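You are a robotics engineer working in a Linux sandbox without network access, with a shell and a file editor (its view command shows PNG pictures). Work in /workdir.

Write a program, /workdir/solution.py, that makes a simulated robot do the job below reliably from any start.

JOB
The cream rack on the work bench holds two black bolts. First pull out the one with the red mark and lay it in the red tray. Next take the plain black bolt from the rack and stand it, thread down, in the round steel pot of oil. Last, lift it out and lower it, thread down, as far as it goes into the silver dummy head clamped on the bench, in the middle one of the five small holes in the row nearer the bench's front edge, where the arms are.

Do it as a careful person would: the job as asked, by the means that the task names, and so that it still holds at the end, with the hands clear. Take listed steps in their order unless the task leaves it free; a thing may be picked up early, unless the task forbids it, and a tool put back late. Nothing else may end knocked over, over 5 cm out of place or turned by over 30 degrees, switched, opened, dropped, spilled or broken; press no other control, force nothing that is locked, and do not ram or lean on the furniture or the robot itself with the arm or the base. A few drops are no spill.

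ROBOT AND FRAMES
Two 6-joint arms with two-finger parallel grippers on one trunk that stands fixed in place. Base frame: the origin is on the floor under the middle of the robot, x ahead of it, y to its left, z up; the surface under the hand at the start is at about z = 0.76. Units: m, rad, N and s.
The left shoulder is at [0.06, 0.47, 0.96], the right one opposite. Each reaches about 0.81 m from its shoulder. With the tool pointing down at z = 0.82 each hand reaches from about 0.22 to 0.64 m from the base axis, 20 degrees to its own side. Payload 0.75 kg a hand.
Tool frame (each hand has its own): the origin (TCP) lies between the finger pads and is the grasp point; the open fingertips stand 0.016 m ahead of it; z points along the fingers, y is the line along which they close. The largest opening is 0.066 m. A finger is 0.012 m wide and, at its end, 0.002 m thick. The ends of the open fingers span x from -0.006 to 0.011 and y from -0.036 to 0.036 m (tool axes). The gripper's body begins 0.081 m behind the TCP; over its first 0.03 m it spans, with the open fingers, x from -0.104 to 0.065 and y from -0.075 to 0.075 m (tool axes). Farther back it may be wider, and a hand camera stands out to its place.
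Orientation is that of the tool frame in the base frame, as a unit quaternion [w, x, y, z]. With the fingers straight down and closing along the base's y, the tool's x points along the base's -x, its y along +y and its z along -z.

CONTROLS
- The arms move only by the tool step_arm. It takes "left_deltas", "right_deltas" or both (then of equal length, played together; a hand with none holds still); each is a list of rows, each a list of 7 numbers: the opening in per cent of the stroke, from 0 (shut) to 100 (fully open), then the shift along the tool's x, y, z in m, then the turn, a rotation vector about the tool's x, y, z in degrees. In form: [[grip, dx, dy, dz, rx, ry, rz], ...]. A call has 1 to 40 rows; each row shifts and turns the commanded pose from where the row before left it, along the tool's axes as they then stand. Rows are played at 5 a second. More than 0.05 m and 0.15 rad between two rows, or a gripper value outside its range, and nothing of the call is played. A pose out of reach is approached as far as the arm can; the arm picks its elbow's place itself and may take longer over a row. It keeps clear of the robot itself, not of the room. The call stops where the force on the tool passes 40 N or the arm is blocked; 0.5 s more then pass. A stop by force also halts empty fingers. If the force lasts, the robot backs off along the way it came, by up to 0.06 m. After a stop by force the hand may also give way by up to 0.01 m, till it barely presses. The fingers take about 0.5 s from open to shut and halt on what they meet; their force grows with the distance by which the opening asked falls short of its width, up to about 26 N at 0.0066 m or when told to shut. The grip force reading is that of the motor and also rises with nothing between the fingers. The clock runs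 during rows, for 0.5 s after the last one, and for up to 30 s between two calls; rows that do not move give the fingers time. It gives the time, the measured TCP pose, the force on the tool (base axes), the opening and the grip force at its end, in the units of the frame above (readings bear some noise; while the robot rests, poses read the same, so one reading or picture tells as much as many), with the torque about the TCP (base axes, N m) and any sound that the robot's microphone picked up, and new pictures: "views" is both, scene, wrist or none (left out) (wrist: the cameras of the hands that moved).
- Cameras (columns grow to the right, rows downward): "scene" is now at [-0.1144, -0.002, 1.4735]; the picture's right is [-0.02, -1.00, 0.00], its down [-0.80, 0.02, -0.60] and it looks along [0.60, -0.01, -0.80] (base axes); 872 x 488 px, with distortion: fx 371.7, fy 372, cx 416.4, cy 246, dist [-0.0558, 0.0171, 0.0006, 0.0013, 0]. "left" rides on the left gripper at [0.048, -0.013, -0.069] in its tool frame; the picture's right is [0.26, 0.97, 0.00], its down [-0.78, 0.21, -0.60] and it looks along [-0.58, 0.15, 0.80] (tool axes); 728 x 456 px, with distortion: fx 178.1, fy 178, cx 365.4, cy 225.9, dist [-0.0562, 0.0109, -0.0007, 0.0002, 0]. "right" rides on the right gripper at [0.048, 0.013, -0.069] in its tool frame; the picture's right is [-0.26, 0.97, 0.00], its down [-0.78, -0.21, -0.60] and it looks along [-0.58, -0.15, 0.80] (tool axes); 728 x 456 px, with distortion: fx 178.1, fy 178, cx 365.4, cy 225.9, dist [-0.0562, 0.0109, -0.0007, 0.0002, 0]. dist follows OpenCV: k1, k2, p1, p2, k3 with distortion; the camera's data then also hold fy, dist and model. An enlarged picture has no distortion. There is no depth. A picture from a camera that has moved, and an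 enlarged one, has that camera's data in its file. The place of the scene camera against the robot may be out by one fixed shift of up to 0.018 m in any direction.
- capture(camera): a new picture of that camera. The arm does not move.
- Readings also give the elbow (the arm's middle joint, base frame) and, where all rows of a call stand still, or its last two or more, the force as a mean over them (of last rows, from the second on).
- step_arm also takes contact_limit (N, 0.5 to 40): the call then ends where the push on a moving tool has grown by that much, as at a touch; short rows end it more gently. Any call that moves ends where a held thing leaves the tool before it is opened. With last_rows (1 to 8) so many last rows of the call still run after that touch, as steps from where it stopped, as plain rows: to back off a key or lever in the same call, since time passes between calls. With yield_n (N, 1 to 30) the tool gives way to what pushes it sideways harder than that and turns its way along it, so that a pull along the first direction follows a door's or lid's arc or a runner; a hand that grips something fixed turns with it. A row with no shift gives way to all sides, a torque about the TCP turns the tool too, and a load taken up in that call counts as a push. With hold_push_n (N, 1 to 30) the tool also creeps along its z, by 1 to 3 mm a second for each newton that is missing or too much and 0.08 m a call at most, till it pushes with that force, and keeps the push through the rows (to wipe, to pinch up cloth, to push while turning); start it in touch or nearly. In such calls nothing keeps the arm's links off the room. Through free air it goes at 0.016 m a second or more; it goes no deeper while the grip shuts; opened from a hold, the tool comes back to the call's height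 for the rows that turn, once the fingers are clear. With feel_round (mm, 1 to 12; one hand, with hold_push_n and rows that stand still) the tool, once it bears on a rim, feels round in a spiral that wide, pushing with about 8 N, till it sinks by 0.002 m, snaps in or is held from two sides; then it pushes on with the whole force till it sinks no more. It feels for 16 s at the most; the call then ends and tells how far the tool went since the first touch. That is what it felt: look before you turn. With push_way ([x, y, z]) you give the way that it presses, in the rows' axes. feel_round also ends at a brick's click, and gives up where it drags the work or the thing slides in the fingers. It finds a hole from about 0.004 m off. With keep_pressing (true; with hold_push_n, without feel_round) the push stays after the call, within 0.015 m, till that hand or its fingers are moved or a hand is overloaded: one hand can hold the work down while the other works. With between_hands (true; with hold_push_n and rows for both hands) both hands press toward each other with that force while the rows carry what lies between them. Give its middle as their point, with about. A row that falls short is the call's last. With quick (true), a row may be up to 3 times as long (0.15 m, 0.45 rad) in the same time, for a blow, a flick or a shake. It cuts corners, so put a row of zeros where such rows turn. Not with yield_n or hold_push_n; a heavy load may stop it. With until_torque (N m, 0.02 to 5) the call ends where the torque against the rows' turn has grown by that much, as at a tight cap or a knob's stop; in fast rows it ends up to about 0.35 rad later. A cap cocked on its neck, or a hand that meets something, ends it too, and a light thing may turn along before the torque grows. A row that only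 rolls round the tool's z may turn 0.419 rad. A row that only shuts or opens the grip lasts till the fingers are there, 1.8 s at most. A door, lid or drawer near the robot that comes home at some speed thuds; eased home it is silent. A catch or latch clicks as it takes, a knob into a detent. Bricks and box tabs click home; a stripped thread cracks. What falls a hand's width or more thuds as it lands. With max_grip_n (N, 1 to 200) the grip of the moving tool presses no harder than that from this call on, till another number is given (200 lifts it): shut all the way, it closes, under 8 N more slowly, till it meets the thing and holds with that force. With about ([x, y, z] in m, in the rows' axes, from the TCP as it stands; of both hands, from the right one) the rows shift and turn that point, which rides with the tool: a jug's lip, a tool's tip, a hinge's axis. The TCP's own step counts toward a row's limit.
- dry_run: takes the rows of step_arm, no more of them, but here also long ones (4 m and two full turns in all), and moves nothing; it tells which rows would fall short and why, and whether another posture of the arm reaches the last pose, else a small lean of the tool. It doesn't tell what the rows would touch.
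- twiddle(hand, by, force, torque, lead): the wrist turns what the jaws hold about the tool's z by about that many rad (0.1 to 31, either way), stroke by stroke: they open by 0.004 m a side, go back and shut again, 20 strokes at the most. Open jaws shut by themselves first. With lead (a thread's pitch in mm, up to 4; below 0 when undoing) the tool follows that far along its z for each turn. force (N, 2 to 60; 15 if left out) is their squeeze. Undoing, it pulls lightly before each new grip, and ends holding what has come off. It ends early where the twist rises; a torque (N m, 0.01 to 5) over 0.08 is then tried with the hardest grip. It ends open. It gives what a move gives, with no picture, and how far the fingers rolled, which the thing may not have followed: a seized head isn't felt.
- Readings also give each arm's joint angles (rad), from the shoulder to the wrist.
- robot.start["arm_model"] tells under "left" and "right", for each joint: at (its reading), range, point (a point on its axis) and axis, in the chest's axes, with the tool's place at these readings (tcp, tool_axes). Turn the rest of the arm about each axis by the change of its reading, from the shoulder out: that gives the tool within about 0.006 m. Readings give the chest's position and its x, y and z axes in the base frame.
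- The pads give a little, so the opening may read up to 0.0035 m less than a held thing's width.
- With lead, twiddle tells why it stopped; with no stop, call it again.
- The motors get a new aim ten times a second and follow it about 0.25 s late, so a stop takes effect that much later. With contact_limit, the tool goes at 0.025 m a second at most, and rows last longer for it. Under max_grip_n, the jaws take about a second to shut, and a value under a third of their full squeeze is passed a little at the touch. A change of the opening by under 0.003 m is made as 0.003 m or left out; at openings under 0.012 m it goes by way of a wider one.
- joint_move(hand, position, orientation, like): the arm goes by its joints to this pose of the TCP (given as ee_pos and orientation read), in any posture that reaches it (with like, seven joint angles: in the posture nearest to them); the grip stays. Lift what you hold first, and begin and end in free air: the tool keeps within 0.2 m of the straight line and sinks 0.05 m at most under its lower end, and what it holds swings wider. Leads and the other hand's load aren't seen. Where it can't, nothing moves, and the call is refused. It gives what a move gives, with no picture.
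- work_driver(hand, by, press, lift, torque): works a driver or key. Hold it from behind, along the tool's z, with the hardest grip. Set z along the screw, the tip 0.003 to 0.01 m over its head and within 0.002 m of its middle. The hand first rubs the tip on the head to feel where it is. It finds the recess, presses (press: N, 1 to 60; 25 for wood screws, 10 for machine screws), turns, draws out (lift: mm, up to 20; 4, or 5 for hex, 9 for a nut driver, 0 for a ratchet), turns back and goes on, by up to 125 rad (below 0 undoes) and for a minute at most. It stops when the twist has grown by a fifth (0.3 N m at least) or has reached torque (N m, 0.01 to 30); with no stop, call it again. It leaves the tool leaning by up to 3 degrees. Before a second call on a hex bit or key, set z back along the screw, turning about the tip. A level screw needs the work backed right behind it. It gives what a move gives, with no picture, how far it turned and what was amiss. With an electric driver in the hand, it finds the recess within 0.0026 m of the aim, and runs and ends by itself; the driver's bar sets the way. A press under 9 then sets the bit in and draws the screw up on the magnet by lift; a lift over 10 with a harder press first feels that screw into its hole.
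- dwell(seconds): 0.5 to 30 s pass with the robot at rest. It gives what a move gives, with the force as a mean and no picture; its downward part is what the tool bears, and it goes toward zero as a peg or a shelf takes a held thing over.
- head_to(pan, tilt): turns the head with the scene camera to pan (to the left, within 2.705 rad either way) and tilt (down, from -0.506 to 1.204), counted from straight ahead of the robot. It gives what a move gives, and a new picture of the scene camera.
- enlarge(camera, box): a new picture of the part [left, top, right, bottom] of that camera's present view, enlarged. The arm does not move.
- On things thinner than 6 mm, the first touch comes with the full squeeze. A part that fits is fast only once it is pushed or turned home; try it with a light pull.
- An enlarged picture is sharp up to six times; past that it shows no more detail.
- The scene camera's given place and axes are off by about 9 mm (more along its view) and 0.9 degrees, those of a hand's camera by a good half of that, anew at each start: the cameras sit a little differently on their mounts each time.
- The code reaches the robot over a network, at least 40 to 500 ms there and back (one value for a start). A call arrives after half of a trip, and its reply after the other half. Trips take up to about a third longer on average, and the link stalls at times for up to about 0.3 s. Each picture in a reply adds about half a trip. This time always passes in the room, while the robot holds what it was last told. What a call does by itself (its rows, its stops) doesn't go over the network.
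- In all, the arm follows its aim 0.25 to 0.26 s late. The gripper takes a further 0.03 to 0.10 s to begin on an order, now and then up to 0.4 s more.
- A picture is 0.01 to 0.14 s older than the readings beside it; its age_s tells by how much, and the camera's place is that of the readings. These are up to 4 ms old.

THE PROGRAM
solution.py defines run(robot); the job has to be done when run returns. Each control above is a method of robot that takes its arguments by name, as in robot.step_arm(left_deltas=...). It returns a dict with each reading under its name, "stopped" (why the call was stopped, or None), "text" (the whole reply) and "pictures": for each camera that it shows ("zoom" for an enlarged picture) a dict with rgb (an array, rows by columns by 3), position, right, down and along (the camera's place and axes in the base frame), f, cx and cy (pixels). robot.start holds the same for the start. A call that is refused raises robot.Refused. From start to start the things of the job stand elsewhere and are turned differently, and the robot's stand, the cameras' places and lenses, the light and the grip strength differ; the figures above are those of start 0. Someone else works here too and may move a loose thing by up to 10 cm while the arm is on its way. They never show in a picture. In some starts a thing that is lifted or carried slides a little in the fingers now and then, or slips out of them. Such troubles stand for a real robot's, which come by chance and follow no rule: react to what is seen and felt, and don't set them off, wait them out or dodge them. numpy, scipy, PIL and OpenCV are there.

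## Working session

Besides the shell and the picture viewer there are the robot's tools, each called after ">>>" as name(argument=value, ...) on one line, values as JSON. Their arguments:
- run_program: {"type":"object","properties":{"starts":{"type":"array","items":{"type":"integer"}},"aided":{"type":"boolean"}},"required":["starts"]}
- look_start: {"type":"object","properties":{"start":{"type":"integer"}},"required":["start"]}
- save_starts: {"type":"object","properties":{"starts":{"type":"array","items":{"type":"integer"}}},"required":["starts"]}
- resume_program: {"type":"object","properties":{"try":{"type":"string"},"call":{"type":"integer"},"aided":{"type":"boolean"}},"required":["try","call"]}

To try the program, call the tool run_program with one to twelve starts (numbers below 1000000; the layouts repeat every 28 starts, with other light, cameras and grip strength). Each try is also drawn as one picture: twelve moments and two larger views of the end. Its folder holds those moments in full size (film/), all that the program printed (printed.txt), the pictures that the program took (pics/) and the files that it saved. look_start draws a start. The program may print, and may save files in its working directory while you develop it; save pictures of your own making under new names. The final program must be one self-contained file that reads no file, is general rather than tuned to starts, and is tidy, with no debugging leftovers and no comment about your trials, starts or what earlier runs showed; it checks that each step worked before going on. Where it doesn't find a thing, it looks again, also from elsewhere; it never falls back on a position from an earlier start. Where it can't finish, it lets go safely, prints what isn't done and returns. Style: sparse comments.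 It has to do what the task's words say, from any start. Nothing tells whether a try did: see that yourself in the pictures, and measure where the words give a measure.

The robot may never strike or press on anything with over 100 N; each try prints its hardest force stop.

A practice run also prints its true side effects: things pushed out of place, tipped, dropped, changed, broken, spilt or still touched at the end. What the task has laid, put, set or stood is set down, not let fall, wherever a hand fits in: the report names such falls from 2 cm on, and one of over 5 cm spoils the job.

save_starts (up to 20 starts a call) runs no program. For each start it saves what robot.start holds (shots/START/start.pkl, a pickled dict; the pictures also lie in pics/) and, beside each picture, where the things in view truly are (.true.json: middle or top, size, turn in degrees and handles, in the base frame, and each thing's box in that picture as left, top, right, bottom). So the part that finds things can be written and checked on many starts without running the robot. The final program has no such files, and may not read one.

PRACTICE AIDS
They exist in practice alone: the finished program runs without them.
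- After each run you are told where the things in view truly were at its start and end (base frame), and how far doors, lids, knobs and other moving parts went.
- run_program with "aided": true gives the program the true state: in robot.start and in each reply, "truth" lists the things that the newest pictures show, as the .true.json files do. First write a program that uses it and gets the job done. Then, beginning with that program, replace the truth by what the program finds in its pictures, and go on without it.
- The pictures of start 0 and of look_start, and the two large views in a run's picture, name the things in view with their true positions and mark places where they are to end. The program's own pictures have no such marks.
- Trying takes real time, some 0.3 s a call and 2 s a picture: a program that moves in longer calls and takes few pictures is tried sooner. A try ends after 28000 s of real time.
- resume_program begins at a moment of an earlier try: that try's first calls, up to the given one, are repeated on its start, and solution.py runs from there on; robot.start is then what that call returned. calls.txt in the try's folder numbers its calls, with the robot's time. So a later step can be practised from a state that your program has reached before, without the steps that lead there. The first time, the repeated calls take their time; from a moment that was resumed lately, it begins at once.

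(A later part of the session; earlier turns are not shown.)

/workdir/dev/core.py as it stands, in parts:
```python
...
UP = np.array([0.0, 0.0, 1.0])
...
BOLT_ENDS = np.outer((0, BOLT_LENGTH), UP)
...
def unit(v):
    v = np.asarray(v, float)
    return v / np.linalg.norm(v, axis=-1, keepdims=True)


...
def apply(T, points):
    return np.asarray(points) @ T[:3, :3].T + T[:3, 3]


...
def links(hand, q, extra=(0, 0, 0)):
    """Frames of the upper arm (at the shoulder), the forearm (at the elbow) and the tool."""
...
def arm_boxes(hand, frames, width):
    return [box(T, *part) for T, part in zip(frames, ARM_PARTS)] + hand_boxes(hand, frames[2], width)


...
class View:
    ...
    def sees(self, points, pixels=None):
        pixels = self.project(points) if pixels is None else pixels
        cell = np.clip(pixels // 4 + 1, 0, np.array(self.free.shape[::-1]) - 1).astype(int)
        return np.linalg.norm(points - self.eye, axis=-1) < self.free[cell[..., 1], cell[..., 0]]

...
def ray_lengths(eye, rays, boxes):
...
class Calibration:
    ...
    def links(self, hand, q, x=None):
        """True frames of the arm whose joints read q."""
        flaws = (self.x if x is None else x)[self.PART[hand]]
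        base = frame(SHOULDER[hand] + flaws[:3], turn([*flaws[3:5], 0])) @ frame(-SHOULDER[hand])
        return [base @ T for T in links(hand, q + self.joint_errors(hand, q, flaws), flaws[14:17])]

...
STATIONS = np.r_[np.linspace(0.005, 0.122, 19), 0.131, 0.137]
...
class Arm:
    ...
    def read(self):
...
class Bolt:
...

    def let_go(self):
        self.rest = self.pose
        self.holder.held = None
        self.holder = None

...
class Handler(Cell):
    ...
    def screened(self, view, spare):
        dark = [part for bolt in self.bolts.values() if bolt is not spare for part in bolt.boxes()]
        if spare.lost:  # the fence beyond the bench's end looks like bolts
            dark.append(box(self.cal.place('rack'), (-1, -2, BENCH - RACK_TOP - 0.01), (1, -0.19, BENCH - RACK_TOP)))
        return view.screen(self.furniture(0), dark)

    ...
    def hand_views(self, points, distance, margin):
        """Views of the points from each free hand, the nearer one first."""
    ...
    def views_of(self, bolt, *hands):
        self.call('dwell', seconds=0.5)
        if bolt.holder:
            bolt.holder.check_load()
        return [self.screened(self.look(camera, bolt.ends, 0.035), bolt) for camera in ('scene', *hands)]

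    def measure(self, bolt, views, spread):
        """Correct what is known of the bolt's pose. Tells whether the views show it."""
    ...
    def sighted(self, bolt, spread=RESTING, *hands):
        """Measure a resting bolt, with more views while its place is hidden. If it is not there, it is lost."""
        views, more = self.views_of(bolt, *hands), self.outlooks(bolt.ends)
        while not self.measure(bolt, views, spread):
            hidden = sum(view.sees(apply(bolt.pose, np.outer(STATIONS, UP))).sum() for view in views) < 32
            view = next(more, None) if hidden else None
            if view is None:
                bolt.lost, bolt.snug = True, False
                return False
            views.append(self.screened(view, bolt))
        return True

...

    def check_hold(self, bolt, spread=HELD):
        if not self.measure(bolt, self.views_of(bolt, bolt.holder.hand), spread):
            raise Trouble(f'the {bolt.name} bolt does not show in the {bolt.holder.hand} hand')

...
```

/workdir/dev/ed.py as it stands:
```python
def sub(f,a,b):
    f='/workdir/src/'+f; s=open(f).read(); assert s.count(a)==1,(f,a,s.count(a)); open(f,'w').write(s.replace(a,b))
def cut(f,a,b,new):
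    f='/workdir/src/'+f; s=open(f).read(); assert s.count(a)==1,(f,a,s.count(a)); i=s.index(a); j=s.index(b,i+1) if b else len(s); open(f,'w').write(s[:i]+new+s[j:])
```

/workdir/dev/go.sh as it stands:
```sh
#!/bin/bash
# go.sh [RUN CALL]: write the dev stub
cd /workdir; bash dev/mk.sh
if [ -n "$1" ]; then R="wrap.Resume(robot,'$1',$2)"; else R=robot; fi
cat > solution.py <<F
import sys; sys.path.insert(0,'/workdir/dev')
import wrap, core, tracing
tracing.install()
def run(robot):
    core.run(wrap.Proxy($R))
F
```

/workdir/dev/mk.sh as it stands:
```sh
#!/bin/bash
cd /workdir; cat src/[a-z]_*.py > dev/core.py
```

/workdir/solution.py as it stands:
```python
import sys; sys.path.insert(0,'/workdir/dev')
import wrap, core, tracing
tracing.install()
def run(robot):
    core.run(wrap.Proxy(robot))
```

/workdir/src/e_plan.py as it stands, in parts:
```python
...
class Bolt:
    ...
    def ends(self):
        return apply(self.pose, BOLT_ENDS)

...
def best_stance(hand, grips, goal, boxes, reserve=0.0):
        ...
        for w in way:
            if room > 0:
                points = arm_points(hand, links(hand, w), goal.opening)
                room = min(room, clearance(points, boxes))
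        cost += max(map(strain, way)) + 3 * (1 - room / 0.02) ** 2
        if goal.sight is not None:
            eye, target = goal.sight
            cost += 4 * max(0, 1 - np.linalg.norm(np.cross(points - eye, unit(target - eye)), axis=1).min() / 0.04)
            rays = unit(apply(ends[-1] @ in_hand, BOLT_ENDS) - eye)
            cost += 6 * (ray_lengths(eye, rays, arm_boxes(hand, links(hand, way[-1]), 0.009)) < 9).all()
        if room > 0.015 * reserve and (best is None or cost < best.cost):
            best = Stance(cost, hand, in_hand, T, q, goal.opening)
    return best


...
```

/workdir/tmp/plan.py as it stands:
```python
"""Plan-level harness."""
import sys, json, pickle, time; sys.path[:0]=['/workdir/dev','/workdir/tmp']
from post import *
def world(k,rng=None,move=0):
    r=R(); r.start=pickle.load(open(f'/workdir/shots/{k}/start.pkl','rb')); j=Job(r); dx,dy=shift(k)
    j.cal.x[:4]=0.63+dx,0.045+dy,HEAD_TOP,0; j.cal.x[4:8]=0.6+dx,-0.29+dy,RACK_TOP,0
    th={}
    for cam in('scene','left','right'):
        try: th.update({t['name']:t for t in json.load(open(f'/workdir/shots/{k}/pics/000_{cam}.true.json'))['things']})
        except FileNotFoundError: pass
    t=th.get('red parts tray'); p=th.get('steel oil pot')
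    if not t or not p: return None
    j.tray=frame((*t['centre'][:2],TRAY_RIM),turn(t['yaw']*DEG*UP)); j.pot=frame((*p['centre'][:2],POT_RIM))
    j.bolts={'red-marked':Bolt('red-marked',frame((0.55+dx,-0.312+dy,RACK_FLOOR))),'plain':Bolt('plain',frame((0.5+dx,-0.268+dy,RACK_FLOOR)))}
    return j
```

```bash
cd /workdir/tmp && cat flow_b.txt; cd /workdir; sed -n '/== lay_in_tray/,/== stand_in_pot/p' runs/036_start27/log.txt | cut -c1-220 | grep -v 'grip right'
```

```text
 0 0 [ 335. -163.]  14s  R 108/35/4(5) | R 95/35/2(2) | L 108/35/4(4) |
 1 0 [ 358. -262.]  14s  R 108/35/4(5) | R 95/35/2(2) | R 110/22/7(10) |
 2 0 [ 343. -192.]  14s  R 110/22/7(13) | R 95/35/2(2) | L 108/35/4(5) |
 3 0 [ 292. -131.]  21s  R 108/35/4(13) >L 64/30/3(8) | R 95/35/2(2) | L 108/35/4(4) |
 4 0 [ 442. -117.]  13s  R 110/22/7(10) | R 95/35/2(2) | L 108/35/4(4) |
 5 0 [404.  -1.]  23s  R 108/35/4(13) >L 64/30/3(8) | R 95/35/2(2) | L 108/35/4(4) |
 6 0 [418.  36.]  21s  R 108/35/4(14) >L 64/30/3(8) | R 85/50/2(2) | L 108/35/4(4) |
 7 0 [400.  49.]  22s  R 108/35/4(13) >L 64/30/3(8) | R 85/50/2(2) | L 108/35/4(4) |
 8 0 [ 301. -235.]  11s  R 108/35/4(5) | R 95/35/2(2) | R 110/22/7(10) |
 9 0 [ 363. -210.]   9s  R 110/22/7(8) | R 95/35/2(2) | L 110/35/8(9) |
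10 0 [ 420. -184.]  14s  R 108/35/4(7) | R 95/35/2(2) | R 110/22/7(10) |
11 0 [ 364. -100.]  14s  R 108/35/4(7) | R 95/35/2(2) | L 108/35/4(4) |
12 0 [ 306. -257.]  19s  R 108/35/4(13) >L 64/30/3(8) | R 95/35/2(2) | R 110/22/7(10) |
13 0 [298.  -4.]  14s  R 110/35/8(9) | R 85/50/2(2) | L 108/35/4(4) |
14 0 [407. -51.]  14s  R 95/35/2(8) | R 95/35/2(2) | L 108/35/4(4) |
15 0 [ 305. -255.]  16s  R 108/35/4(14) >L 64/30/3(8) | R 95/35/2(2) | R 110/22/7(10) |
16 0 [ 353. -111.]  14s  R 108/35/4(6) | R 95/35/2(2) | L 108/35/4(4) |
17 0 [307. -96.]  20s  R 108/35/4(14) >L 64/30/3(8) | R 95/35/2(2) | L 108/35/4(4) |
18 0 [ 353. -182.]  14s  R 108/35/4(6) | R 95/35/2(2) | L 108/35/4(5) |
19 0 [ 297. -182.]  10s  R 108/35/4(7) | R 95/35/2(2) | L 108/35/4(4) |
20 0 [ 377. -156.]  15s  R 108/35/4(6) | R 95/35/2(2) | L 108/35/4(4) |
21 0 [ 325. -186.]  13s  R 108/35/4(7) | R 95/35/2(2) | L 108/35/4(5) |
22 0 [ 394. -263.]  16s  R 108/35/4(14) >L 64/30/3(8) | R 95/35/2(2) | R 110/22/7(9) |
23 0 [ 390. -123.]  13s  R 108/35/4(7) | R 95/35/2(2) | L 108/35/4(4) |
24 0 [ 283. -151.]  15s  R 108/35/4(8) | R 95/35/2(2) | L 108/35/4(4) |
25 0 [ 402. -108.]  22s  R 108/35/4(13) >L 64/30/3(8) | R 95/35/2(2) | L 108/35/4(4) |
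26 0 [ 435. -115.]  15s  R 108/35/4(7) | R 95/35/2(2) | L 108/35/4(4) |
27 0 [291. -56.]  13s  R 103/35/2(9) | R 95/35/2(2) | L 108/35/4(4) |
#74 == lay_in_tray t 112.9
#74 == pick_up t 112.9
#74 seize right cost 8.9 h 104.1 slant 35.0 az 70.0 [  14.   33.   98.   78.   44. -115.]
#77   travel right [   9.   27.  102.   73.   48. -111.] [ 531. -252.  900.]
#80 measure True [19.6 30. ] red-marked centre [ 544.8 -211.2  837.3] tilt 0.1 [-0.   0.1] truth(#80) [ 550. -212.  837.] tilt 0
#81    ease right [ 533.3 -242.9  894.4] miss [0.3 0.6 1. ] [ 0.1 -0.3  0.3]  F [-14.  -4.   4.] 
#82    glide right [ 543.9 -212.6  871. ] miss [-0.3  0.1  0.5] [0.1 0.1 0. ]  F [-14.  -6.   4.] 
#83 seized red-marked centre [ 545.5 -211.5  837.3] tilt 0.2 [-0.1  0.1] grip h 104.8 slant 34.9 ahead 1.0 y 0.0
#84    glide right [ 544.2 -212.6  952. ] miss [-0.8 -0.  -1.1] [-0.1  0.1  0.1] tip miss [-1.1 -0.2 -1.1] F [  0.   1. -10.] 
#87   travel right [ 69.  51.  59. -31.  47. -83.] [354.  97. 835.]
#90 measure True [ 9.5 17. ] red-marked centre [389.6  96.4 830.7] tilt 82.5 [-56.8   1.1] grip h 106.1 slant 36.5 ahead 0.4 y -0.0 truth(#90) [392.  97. 831.] tilt 83
#95   travel right [ 12. -29. 111.   0.  89.  -0.] [ 286. -419. 1097.]
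#97 found tray [384.1  92.1] -1.3 [(92, [0.39, 0.096, 0.78], -2.0)]
#98    ease right [351.2  91.5 823.8] miss [-0.4 -1.1 -4.8] [-0.2  0.2  0.1] tip miss [-0.4 -1.1 -5.1] F [ -6. -17.   2.] 
#99    glide right [352.7  95.1 792.7] miss [1.1 2.4 4.1] [ 0.7 -0.3  0.1] tip miss [1.2 2.6 4.6] F [ -3. -10.   5.] 
#101    glide right [326.7  83.1 836. ] miss [-0.1  1.5  2.9] [ 0.3 -0.1  0. ]  F [ 8. 21. -7.] 
#102    glide right [325.6  83.9 877.4] miss [-1.1  0.8  1.4] [0.2 0.2 0.2]  F [ 0. -2. -9.] 
#106   travel right [ 12. -29. 111.  -0.  89.  -0.] [ 286. -420. 1095.]
#108 found tray [384.1  92.3] -1.5 [(104, [0.39, 0.096, 0.78], -2.0)]
#111 measure True [23.2 50. ] red-marked centre [389.9 134.7 771.1] tilt 88.1 [-56.3  10.7] truth(#111) [395. 129. 771.] tilt 88
#111 == stand_in_pot t 217.8
```

```bash
cd /workdir && python3 - <<'E'
import sys; sys.path.insert(0,'dev')
from ed import sub
sub('e_plan.py',"""            rays = unit(apply(ends[-1] @ in_hand, BOLT_ENDS) - eye)
            cost += 6 * (ray_lengths(eye, rays, arm_boxes(hand, links(hand, way[-1]), 0.009)) < 9).all()
""","""            rays = unit(apply(ends[-1] @ in_hand, np.outer(STATIONS, UP)) - eye)
            shown = ray_lengths(eye, rays, arm_boxes(hand, links(hand, way[-1]), 0.009)) >= 9
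            cost += 2 * max(0, 5 - shown.sum())  # the hand's camera alone can miss a slide in the fingers
""")
E
bash dev/mk.sh; cd tmp; export OMP_NUM_THREADS=1; timeout 400 python3 t_flow.py "[(k,0,0) for k in range(28)]" > flow_b.txt; wc -l flow_b.txt; diff <(sed 's/ *[0-9]*s  / /' flow_a.txt) <(sed 's/ *[0-9]*s  / /' flow_b.txt)
```

```text
28 flow_b.txt
3c3
<  2 0 [ 343. -192.] R 95/35/2(9) | R 95/35/2(2) | L 108/35/4(5) |
---
>  2 0 [ 343. -192.] R 108/35/4(13) | R 95/35/2(2) | L 108/35/4(5) |
5c5
<  4 0 [ 442. -117.] R 110/22/7(9) | R 95/35/2(2) | L 108/35/4(4) |
---
>  4 0 [ 442. -117.] R 110/22/7(10) | R 95/35/2(2) | L 108/35/4(4) |
28c28
< 27 0 [291. -56.] R 103/35/2(9) | R 95/35/2(2) | L 108/35/4(4) |
---
> 27 0 [291. -56.] R 110/35/8(11) | R 95/35/2(2) | L 108/35/4(4) |
```

```bash
cd /workdir && cat > tmp/t_sl.py <<'E'
import glob,re,collections
cnt=collections.Counter()
for f in sorted(glob.glob('/workdir/runs/0[345]*/log.txt')):
    run=f.split('/')[-2]; prev=None; ev=[]
    for l in open(f):
        m=re.match(r'#(\d+) (seized|measure True).*grip h ([-\d.]+) slant ([-\d.]+)',l)
        if m:
            h,s=float(m[3]),float(m[4])
            if m[2]=='seized': prev=(h,s,'first'); ev=[]; continue
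            if prev:
                kind=('lift+' if prev[2]=='first' and 'glide' in ev[:1] else '')+('travel' if 'travel' in ev else 'local')
                big=abs(h-prev[0])>7 or abs(s-prev[1])>6
                cnt[kind,big]+=1
                if big: print(run,m[1],kind,prev[:2],'->',h,s)
            prev=(h,s,'later'); ev=[]
        else:
            m=re.match(r'#\d+ +(glide|travel|ease)',l)
            if m: ev.append(m[1])
            if 'slipped' in l: print(run,'SLIP after',ev[-3:],len(ev), 'DROP' if 'DROP' in open(f).read() else '')
print(cnt)
E
python3 tmp/t_sl.py
```

```text
033_start10 258 lift+travel (109.9, 35.1) -> 111.2 41.4
033_start10 292 travel (106.2, 41.1) -> 121.3 27.8
036_start10 149 lift+travel (97.8, 34.9) -> 116.0 30.6
036_start10 SLIP after [] 0 
036_start10 506 lift+travel (97.9, 35.0) -> 120.6 26.2
036_start10 800 lift+travel (95.9, 34.8) -> 124.1 23.9
036_start22 109 lift+travel (65.3, 29.6) -> 65.1 36.3
036_start22 143 lift+travel (95.4, 35.2) -> 121.7 29.1
036_start22 179 lift+travel (95.7, 35.3) -> 125.9 24.5
036_start22 445 lift+travel (96.6, 35.0) -> 117.7 26.8
036_start22 481 lift+travel (95.3, 35.3) -> 123.6 21.0
036_start22 SLIP after [] 0 
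036_start22 818 lift+travel (95.9, 35.3) -> 123.6 21.7
039_start204 149 lift+travel (111.5, 34.9) -> 125.2 18.9
039_start822 116 lift+travel (96.6, 35.2) -> 117.1 33.5
040_start1 116 lift+travel (96.6, 35.0) -> 124.6 28.5
040_start204 93 lift+travel (110.8, 34.8) -> 122.6 36.0
040_start822 90 lift+travel (110.8, 35.0) -> 126.9 40.5
044_start822 90 lift+travel (110.8, 35.0) -> 126.9 40.5
047_start822 SLIP after [] 0 
047_start822 178 lift+travel (116.8, 29.8) -> 123.9 36.5
047_start822 SLIP after [] 0 
047_start822 295 local (118.5, 25.2) -> 109.4 25.8
047_start822 365 local (100.2, 12.3) -> 109.8 19.1
047_start822 522 travel (123.7, 7.7) -> 114.4 16.8
047_start822 589 travel (141.3, -1.1) -> 115.1 14.1
047_start822 646 travel (133.7, 1.2) -> 123.3 10.9
047_start822 665 local (125.9, 15.1) -> 126.0 6.9
047_start822 711 travel (132.3, -1.5) -> 126.1 10.5
047_start822 723 local (123.5, 10.5) -> 113.7 11.0
047_start822 775 travel (119.1, 21.9) -> 128.9 20.9
048_start822 SLIP after [] 0 
048_start822 178 lift+travel (116.8, 29.8) -> 123.9 36.5
048_start822 SLIP after [] 0 
049_start2112 89 lift+travel (109.5, 34.9) -> 122.1 31.6
049_start2112 159 travel (97.1, 34.5) -> 126.0 24.7
049_start2223 89 lift+travel (113.5, 22.1) -> 122.5 21.4
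049_start2297 145 travel (97.6, 34.1) -> 128.9 25.3
049_start2297 191 lift+travel (112.9, 21.7) -> 126.1 8.9
Counter({('local', False): 291, ('lift+travel', False): 175, ('travel', False): 68, ('lift+travel', True): 21, ('travel', True): 8, ('local', True): 4})
```

```bash
cd /workdir && python3 - <<'E'
import sys; sys.path.insert(0,'dev')
from ed import sub
sub('e_plan.py',"""            rays = unit(apply(ends[-1] @ in_hand, np.outer(STATIONS, UP)) - eye)
            shown = ray_lengths(eye, rays, arm_boxes(hand, links(hand, way[-1]), 0.009)) >= 9
            cost += 2 * max(0, 5 - shown.sum())  # the hand's camera alone can miss a slide in the fingers
""","")
E
bash dev/mk.sh; cmp dev/core.py dev/core_old.py && echo restored
python3 - <<'E'
import sys,glob; sys.path.insert(0,'dev')
from ed import sub
f=[x for x in glob.glob('src/*.py') if 'def check_hold' in open(x).read()][0].split('/')[-1]
sub(f,"""        if not self.measure(bolt, self.views_of(bolt, bolt.holder.hand), spread):
""","""        views = self.views_of(bolt, bolt.holder.hand)
        if bolt.shown_in(views[0]) < 4:  # one view alone can miss a slide in the fingers
            views += [self.screened(view, bolt) for view in self.hand_views(bolt.ends, 0.26, 0.03)]
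        if not self.measure(bolt, views, spread):
""")
sub(f,"""            hidden = sum(view.sees(apply(bolt.pose, np.outer(STATIONS, UP))).sum() for view in views) < 32
            view = next(more, None) if hidden else None
""","""            view = next(more, None) if sum(map(bolt.shown_in, views)) < 32 else None
""")
sub('e_plan.py',"""    def let_go(self):
""","""    def shown_in(self, view):
        \"\"\"How many of its stations nothing hides from that view.\"\"\"
        return view.sees(apply(self.pose, np.outer(STATIONS, UP))).sum()

    def let_go(self):
""")
E
bash dev/go.sh; diff dev/core_old.py dev/core.py
```

```text
restored
1147a1148,1151
>     def shown_in(self, view):
>         """How many of its stations nothing hides from that view."""
>         return view.sees(apply(self.pose, np.outer(STATIONS, UP))).sum()
> 
1396,1397c1400
<             hidden = sum(view.sees(apply(bolt.pose, np.outer(STATIONS, UP))).sum() for view in views) < 32
<             view = next(more, None) if hidden else None
---
>             view = next(more, None) if sum(map(bolt.shown_in, views)) < 32 else None
1534c1537,1540
<         if not self.measure(bolt, self.views_of(bolt, bolt.holder.hand), spread):
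---
>         views = self.views_of(bolt, bolt.holder.hand)
>         if bolt.shown_in(views[0]) < 4:  # one view alone can miss a slide in the fingers
>             views += [self.screened(view, bolt) for view in self.hand_views(bolt.ends, 0.26, 0.03)]
>         if not self.measure(bolt, views, spread):
```

>>> run_program(starts=[3474,4034,27], aided=true)

```text
start 3474: the program ran to its end; ended at 412 s after 195 calls; force stops 0; side effects: none; picture: runs/054_start3474/film.png
truly, at the start (base frame, m): red-marked reject bolt middle [0.55, -0.262, 0.837], turned 48.0 degrees; reject tray top [0.375, 0.022, 0.764], turned 158.0 degrees; head bolt middle [0.5, -0.218, 0.837], turned -90.0 degrees; steel oil pot middle [0.343, -0.192, 0.79], turned 7.0 degrees; red parts tray middle [0.375, 0.022, 0.78], turned 158.0 degrees; dummy head on the bench middle [0.63, 0.083, 0.843], turned -90.0 degrees; black run-in button middle [0.515, -0.353, 0.836], slid to -0.0 (shut 0.0, open 0.004); green run-out button middle [0.515, -0.413, 0.836], slid to -0.0 (shut 0.0, open 0.004); right seat foot middle [0.52, 0.441, 0.89], slid to -0.0 (shut 0.0, open 0.003)
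truly, at the end (base frame, m): red-marked reject bolt middle [0.39, 0.023, 0.771], turned -116.0 degrees; reject tray top [0.378, 0.021, 0.764], turned 159.0 degrees; head bolt middle [0.582, 0.095, 0.843], turned -56.0 degrees; steel oil pot middle [0.343, -0.192, 0.79], turned 7.0 degrees; probe tool zero button middle [0.518, 0.453, 1.016], slid to -0.0 (shut 0.0, open 0.004); probe tool slide switch middle [0.518, 0.497, 1.016], slid to 0.0 (shut 0.0, open 0.012); right seat foot middle [0.52, 0.441, 0.89], slid to -0.0 (shut 0.0, open 0.003); multi-probe tool middle [0.531, 0.585, 0.973], turned -90.0 degrees; green run-out button middle [0.515, -0.413, 0.836], slid to -0.0 (shut 0.0, open 0.004); fifth probe middle [0.52, 0.393, 0.845], slid to -0.0 (shut 0.0, open 0.014); black run-in button middle [0.515, -0.353, 0.836], slid to -0.0 (shut 0.0, open 0.004); fourth probe middle [0.52, 0.489, 0.845], slid to -0.0 (shut 0.0, open 0.014); third probe middle [0.52, 0.585, 0.845], slid to -0.0 (shut 0.0, open 0.014); second probe middle [0.52, 0.681, 0.845], slid to -0.0 (shut 0.0, open 0.014); main switch middle [0.655, -0.383, 0.844], turned to 90.0 degrees (shut 0.0, open 90.0); left seat foot middle [0.52, 0.729, 0.89], slid to -0.0 (shut 0.0, open 0.003)
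truly, parts that move: black run-in button slides from 0 (shut) to 4 (open) mm: -0 at the start, -0 to -0 on the way, -0 at the end; green run-out button slides from 0 (shut) to 4 (open) mm: -0 at the start, -0 to -0 on the way, -0 at the end; right seat foot slides from 0 (shut) to 3 (open) mm: -0 at the start, -0 to -0 on the way, -0 at the end; main switch turns from 0 (shut) to 90 (open) degrees: 90 at the start, 90 to 90 on the way, 90 at the end; fourth probe slides from 0 (shut) to 14 (open) mm: -0 at the start, -0 to -0 on the way, -0 at the end; third probe slides from 0 (shut) to 14 (open) mm: -0 at the start, -0 to -0 on the way, -0 at the end; second probe slides from 0 (shut) to 14 (open) mm: -0 at the start, -0 to -0 on the way, -0 at the end; probe tool zero button slides from 0 (shut) to 4 (open) mm: -0 at the start, -0 to -0 on the way, -0 at the end
Done

start 4034: the program ran to its end; ended at 502 s after 244 calls; force stops 0; side effects: none; picture: runs/054_start4034/film.png
truly, at the start (base frame, m): red-marked reject bolt middle [0.55, -0.262, 0.837], turned 48.0 degrees; reject tray top [0.375, 0.022, 0.764], turned 158.0 degrees; head bolt middle [0.5, -0.218, 0.837], turned -90.0 degrees; steel oil pot middle [0.343, -0.192, 0.79], turned 7.0 degrees; black run-in button middle [0.515, -0.352, 0.836], slid to -0.0 (shut 0.0, open 0.004); green run-out button middle [0.515, -0.412, 0.836], slid to -0.0 (shut 0.0, open 0.004); red parts tray middle [0.375, 0.022, 0.78], turned 158.0 degrees; main switch middle [0.655, -0.382, 0.844], turned to 90.0 degrees (shut 0.0, open 90.0); bolt rack middle [0.6, -0.24, 0.79], turned -90.0 degrees; red emergency stop button middle [0.75, -0.382, 0.857], slid to 0.0 (shut 0.0, open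 0.008); dummy head on the bench middle [0.63, 0.083, 0.843], turned -90.0 degrees
truly, at the end (base frame, m): red-marked reject bolt middle [0.38, 0.023, 0.771], turned -114.0 degrees; reject tray top [0.375, 0.022, 0.764], turned 158.0 degrees; head bolt middle [0.582, 0.096, 0.843], turned -73.0 degrees; steel oil pot middle [0.343, -0.192, 0.79], turned 7.0 degrees; probe tool zero button middle [0.518, 0.453, 1.016], slid to -0.0 (shut 0.0, open 0.004); probe tool slide switch middle [0.518, 0.497, 1.016], slid to 0.0 (shut 0.0, open 0.012); multi-probe tool middle [0.531, 0.585, 0.973], turned -90.0 degrees; green run-out button middle [0.515, -0.412, 0.836], slid to -0.0 (shut 0.0, open 0.004); black run-in button middle [0.515, -0.352, 0.836], slid to -0.0 (shut 0.0, open 0.004); fourth probe middle [0.52, 0.489, 0.845], slid to -0.0 (shut 0.0, open 0.014); third probe middle [0.52, 0.585, 0.845], slid to -0.0 (shut 0.0, open 0.014); second probe middle [0.52, 0.681, 0.845], slid to -0.0 (shut 0.0, open 0.014); main switch middle [0.655, -0.382, 0.844], turned to 90.0 degrees (shut 0.0, open 90.0); left seat foot middle [0.52, 0.729, 0.89], slid to -0.0 (shut 0.0, open 0.003)
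truly, parts that move: black run-in button slides from 0 (shut) to 4 (open) mm: -0 at the start, -0 to -0 on the way, -0 at the end; green run-out button slides from 0 (shut) to 4 (open) mm: -0 at the start, -0 to -0 on the way, -0 at the end; main switch turns from 0 (shut) to 90 (open) degrees: 90 at the start, 90 to 90 on the way, 90 at the end; red emergency stop button slides from 0 (shut) to 8 (open) mm: 0 at the start, 0 to 0 on the way, 0 at the end; probe tool zero button slides from 0 (shut) to 4 (open) mm: -0 at the start, -0 to -0 on the way, -0 at the end; probe tool slide switch slides from 0 (shut) to 12 (open) mm: 0 at the start, 0 to 0 on the way, 0 at the end; fourth probe slides from 0 (shut) to 14 (open) mm: -0 at the start, -0 to -0 on the way, -0 at the end; third probe slides from 0 (shut) to 14 (open) mm: -0 at the start, -0 to -0 on the way, -0 at the end
Trouble: the red-marked bolt does not show where it was let go
Done

start 27: the program ran to its end; ended at 379 s after 201 calls; force stops 0; side effects: none; picture: runs/054_start27/film.png
truly, at the start (base frame, m): red-marked reject bolt middle [0.55, -0.212, 0.837], turned 48.0 degrees; reject tray top [0.39, 0.096, 0.764], turned -2.0 degrees; head bolt middle [0.5, -0.168, 0.837], turned -90.0 degrees; steel oil pot middle [0.291, -0.056, 0.79], turned -56.0 degrees; black run-in button middle [0.515, -0.303, 0.836], slid to -0.0 (shut 0.0, open 0.004); red parts tray middle [0.39, 0.096, 0.78], turned -2.0 degrees; green run-out button middle [0.515, -0.363, 0.836], slid to -0.0 (shut 0.0, open 0.004); bolt rack middle [0.6, -0.19, 0.79], turned -90.0 degrees; main switch middle [0.655, -0.333, 0.844], turned to 90.0 degrees (shut 0.0, open 90.0); dummy head on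 the bench middle [0.63, 0.133, 0.843], turned -90.0 degrees
truly, at the end (base frame, m): red-marked reject bolt middle [0.393, 0.128, 0.771], turned 79.0 degrees; reject tray top [0.39, 0.096, 0.764], turned -2.0 degrees; head bolt middle [0.582, 0.145, 0.843], turned -10.0 degrees; steel oil pot middle [0.291, -0.056, 0.79], turned -56.0 degrees; probe tool zero button middle [0.518, 0.503, 1.016], slid to -0.0 (shut 0.0, open 0.004); multi-probe tool middle [0.531, 0.635, 0.973], turned -90.0 degrees; green run-out button middle [0.515, -0.363, 0.836], slid to -0.0 (shut 0.0, open 0.004); fourth probe middle [0.52, 0.539, 0.845], slid to -0.0 (shut 0.0, open 0.014); black run-in button middle [0.515, -0.303, 0.836], slid to -0.0 (shut 0.0, open 0.004); third probe middle [0.52, 0.635, 0.845], slid to -0.0 (shut 0.0, open 0.014)
truly, parts that move: black run-in button slides from 0 (shut) to 4 (open) mm: -0 at the start, -0 to -0 on the way, -0 at the end; green run-out button slides from 0 (shut) to 4 (open) mm: -0 at the start, -0 to -0 on the way, -0 at the end; main switch turns from 0 (shut) to 90 (open) degrees: 90 at the start, 90 to 90 on the way, 90 at the end; probe tool zero button slides from 0 (shut) to 4 (open) mm: -0 at the start, -0 to -0 on the way, -0 at the end; probe tool slide switch slides from 0 (shut) to 12 (open) mm: 0 at the start, 0 to 0 on the way, 0 at the end; fourth probe slides from 0 (shut) to 14 (open) mm: -0 at the start, -0 to -0 on the way, -0 at the end; third probe slides from 0 (shut) to 14 (open) mm: -0 at the start, -0 to -0 on the way, -0 at the end; right seat foot slides from 0 (shut) to 3 (open) mm: -0 at the start, -0 to -0 on the way, -0 at the end
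Done
```

```bash
cd /workdir && for r in runs/054_*; do echo $r; sed -n '/== lay_in_tray/,/== stand_in_pot/p' $r/log.txt | grep 'seized\|measure\|travel left\|TROUBLE\|found' | cut -c1-200; done
```

```text
runs/054_start27
#80 measure True [19.7 30. ] red-marked centre [ 545.4 -211.1  837.1] tilt 0.2 [0.  0.2] truth(#80) [ 550. -212.  837.] tilt 0
#83 seized red-marked centre [ 545.6 -211.2  837.1] tilt 0.3 [-0.1  0.3] grip h 104.5 slant 35.0 ahead 0.4 y 0.0
#94 found tray [384.2  92.5] -1.4 [(89, [0.39, 0.096, 0.78], -2.0)]
#103   travel left [-49.  12.  70.  -0.  88.  -0.] [ 355.  132. 1084.]
#107   travel left [-12. -29. 111.  -0.  89.   0.] [ 284.  418. 1097.]
#107 measure True [18. 32.] red-marked centre [390.2  95.8 827.1] tilt 83.0 [-56.9   1.4] grip h 106.7 slant 36.0 ahead 3.3 y 0.9 truth(#105) [393.  95. 831.] tilt 83
#118 found tray [384.2  92.5] -1.4 [(114, [0.39, 0.096, 0.78], -2.0)]
#121 measure True [21.7 50. ] red-marked centre [388.  133.6 771.1] tilt 88.1 [-56.2  11. ] truth(#121) [393. 128. 771.] tilt 88
runs/054_start3474
#80 measure True [17.7 30. ] red-marked centre [ 552.  -273.2  836.5] tilt 0.2 [-0.   0.2] truth(#80) [ 550. -262.  837.] tilt 0
#83 seized red-marked centre [ 552.5 -273.9  836.5] tilt 0.5 [-0.2  0.5] grip h 97.4 slant 34.8 ahead 1.0 y 0.0
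#93 found tray [381.1  14.2] -22.3 [(89, [0.375, 0.022, 0.78], 158.0)]
#101   travel left [-55. -16. 120.  -0.  35.  -0.] [ 289.  139. 1044.]
#105   travel left [-12. -29. 110.   0.  89.  -0.] [ 299.  406. 1103.]
#105 measure True [ 8.7 21. ] red-marked centre [390.2   9.6 833.4] tilt 83.6 [-52.4  22.2] grip h 103.6 slant 35.5 ahead 3.5 y 2.3 truth(#103) [396.  16. 828.] tilt 80
#116 found tray [383.8  13.4] -22.2 [(112, [0.378, 0.021, 0.78], 159.0)]
#119 measure True [24.9 50. ] red-marked centre [395.   16.1 771.1] tilt 88.1 [-51.9  24.2] truth(#119) [390.  23. 771.] tilt 88
runs/054_start4034
#80 measure True [18. 30.] red-marked centre [ 553.4 -271.8  836.3] tilt 1.0 [-1.  0.] truth(#80) [ 550. -262.  837.] tilt 0
#83 seized red-marked centre [ 553.1 -271.6  836.3] tilt 0.9 [-0.9 -0. ] grip h 95.7 slant 35.2 ahead 1.4 y -0.0
#93 found tray [383.2  16.4] -22.3 [(89, [0.375, 0.022, 0.78], 158.0)]
#101   travel left [-54. -16. 121.   0.  35.  -0.] [ 289.  143. 1043.]
#105   travel left [-12. -29. 110.  -0.  89.   0.] [ 299.  408. 1102.]
#105 measure True [ 9. 20.] red-marked centre [389.9  12.  835.1] tilt 86.1 [-52.6  22.4] grip h 100.6 slant 33.2 ahead 3.3 y 1.2 truth(#103) [399.  16. 830.] tilt 83
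#116 found tray [383.1  16.3] -22.3 [(112, [0.375, 0.022, 0.78], 158.0)]
#119 measure False [1.3 5.1] red-marked centre [383.1  16.3 771.5] tilt 88.0 [-53.   21.7] truth(#119) [396.  20. 789.] tilt 104
TROUBLE the red-marked bolt does not show where it was let go
#120 found tray [382.6  15.9] -22.2 [(112, [0.375, 0.022, 0.78], 158.0)]
#121 found pot [ 347.9 -198.9] 0.0 [(121, [0.343, -0.192, 0.79], 7.0)]
#123 measure True [11.1 15. ] plain centre [ 504.5 -226.3  837. ] tilt 0.8 [-0.7  0.2] truth(#123) [ 500. -218.  837.] tilt 0
#129   travel left [-53.  32.  64.   0.  74.  -0.] [386.  23. 958.]
#133   travel left [-12. -30. 111.   0.  89.  -0.] [ 297.  408. 1102.]
#136   travel left [-64.  33.  97.  58.  34.  98.] [372.  27. 832.]
#139 measure True [15.9 38. ] red-marked centre [402.4  12.9 788.9] tilt 103.2 [-51.2  22.2] truth(#139) [396.  20. 789.] tilt 104
#142 seized red-marked centre [402.5  13.  788.9] tilt 103.2 [-51.1  22.4] grip h 72.1 slant 25.1 ahead 6.3 y -0.0
#145   travel left [-56.  36.  82.   8.  44. 143.] [384.  15. 841.]
#146 found tray [382.5  14.4] -22.3 [(146, [0.375, 0.022, 0.78], 158.0)]
#149 measure True [14.5 23. ] red-marked centre [384.5  13.  833.9] tilt 84.1 [-52.7  21.6] grip h 73.8 slant 24.6 ahead 6.5 y 1.3 truth(#149) [378.  21. 835.] tilt 85
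#156 found tray [382.5  14.2] -22.3 [(156, [0.375, 0.022, 0.78], 158.0)]
#159 measure True [20.8 38. ] red-marked centre [386.3  15.8 771.1] tilt 88.1 [-52.   23.9] truth(#159) [380.  23. 771.] tilt 88
```

```bash
cd /workdir && diff dev/core_old.py dev/core.py; wc -l tmp/fallback_052.py; cat dev/final.sh; ls runs | tail -20
```

```text
1147a1148,1151
>     def shown_in(self, view):
>         """How many of its stations nothing hides from that view."""
>         return view.sees(apply(self.pose, np.outer(STATIONS, UP))).sum()
> 
1396,1397c1400
<             hidden = sum(view.sees(apply(bolt.pose, np.outer(STATIONS, UP))).sum() for view in views) < 32
<             view = next(more, None) if hidden else None
---
>             view = next(more, None) if sum(map(bolt.shown_in, views)) < 32 else None
1534c1537,1540
<         if not self.measure(bolt, self.views_of(bolt, bolt.holder.hand), spread):
---
>         views = self.views_of(bolt, bolt.holder.hand)
>         if bolt.shown_in(views[0]) < 4:  # one view alone can miss a slide in the fingers
>             views += [self.screened(view, bolt) for view in self.hand_views(bolt.ends, 0.26, 0.03)]
>         if not self.measure(bolt, views, spread):
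1817 tmp/fallback_052.py
#!/bin/bash
cd /workdir; cat src/[a-z]_*.py | grep -v '\.last = ' > solution.py
python -c "import ast;ast.parse(open('solution.py').read())"; wc -l solution.py; awk 'length>130{print FILENAME": "FNR": "length}' solution.py
050_start3388
050_start3431
050_start3474
051_start3474
052_start4004
052_start4034
052_start4064
052_start4094
052_start4125
052_start4155
052_start4185
052_start4215
052_start4246
052_start4276
052_start4306
052_start4337
053_start4034
054_start27
054_start3474
054_start4034
```

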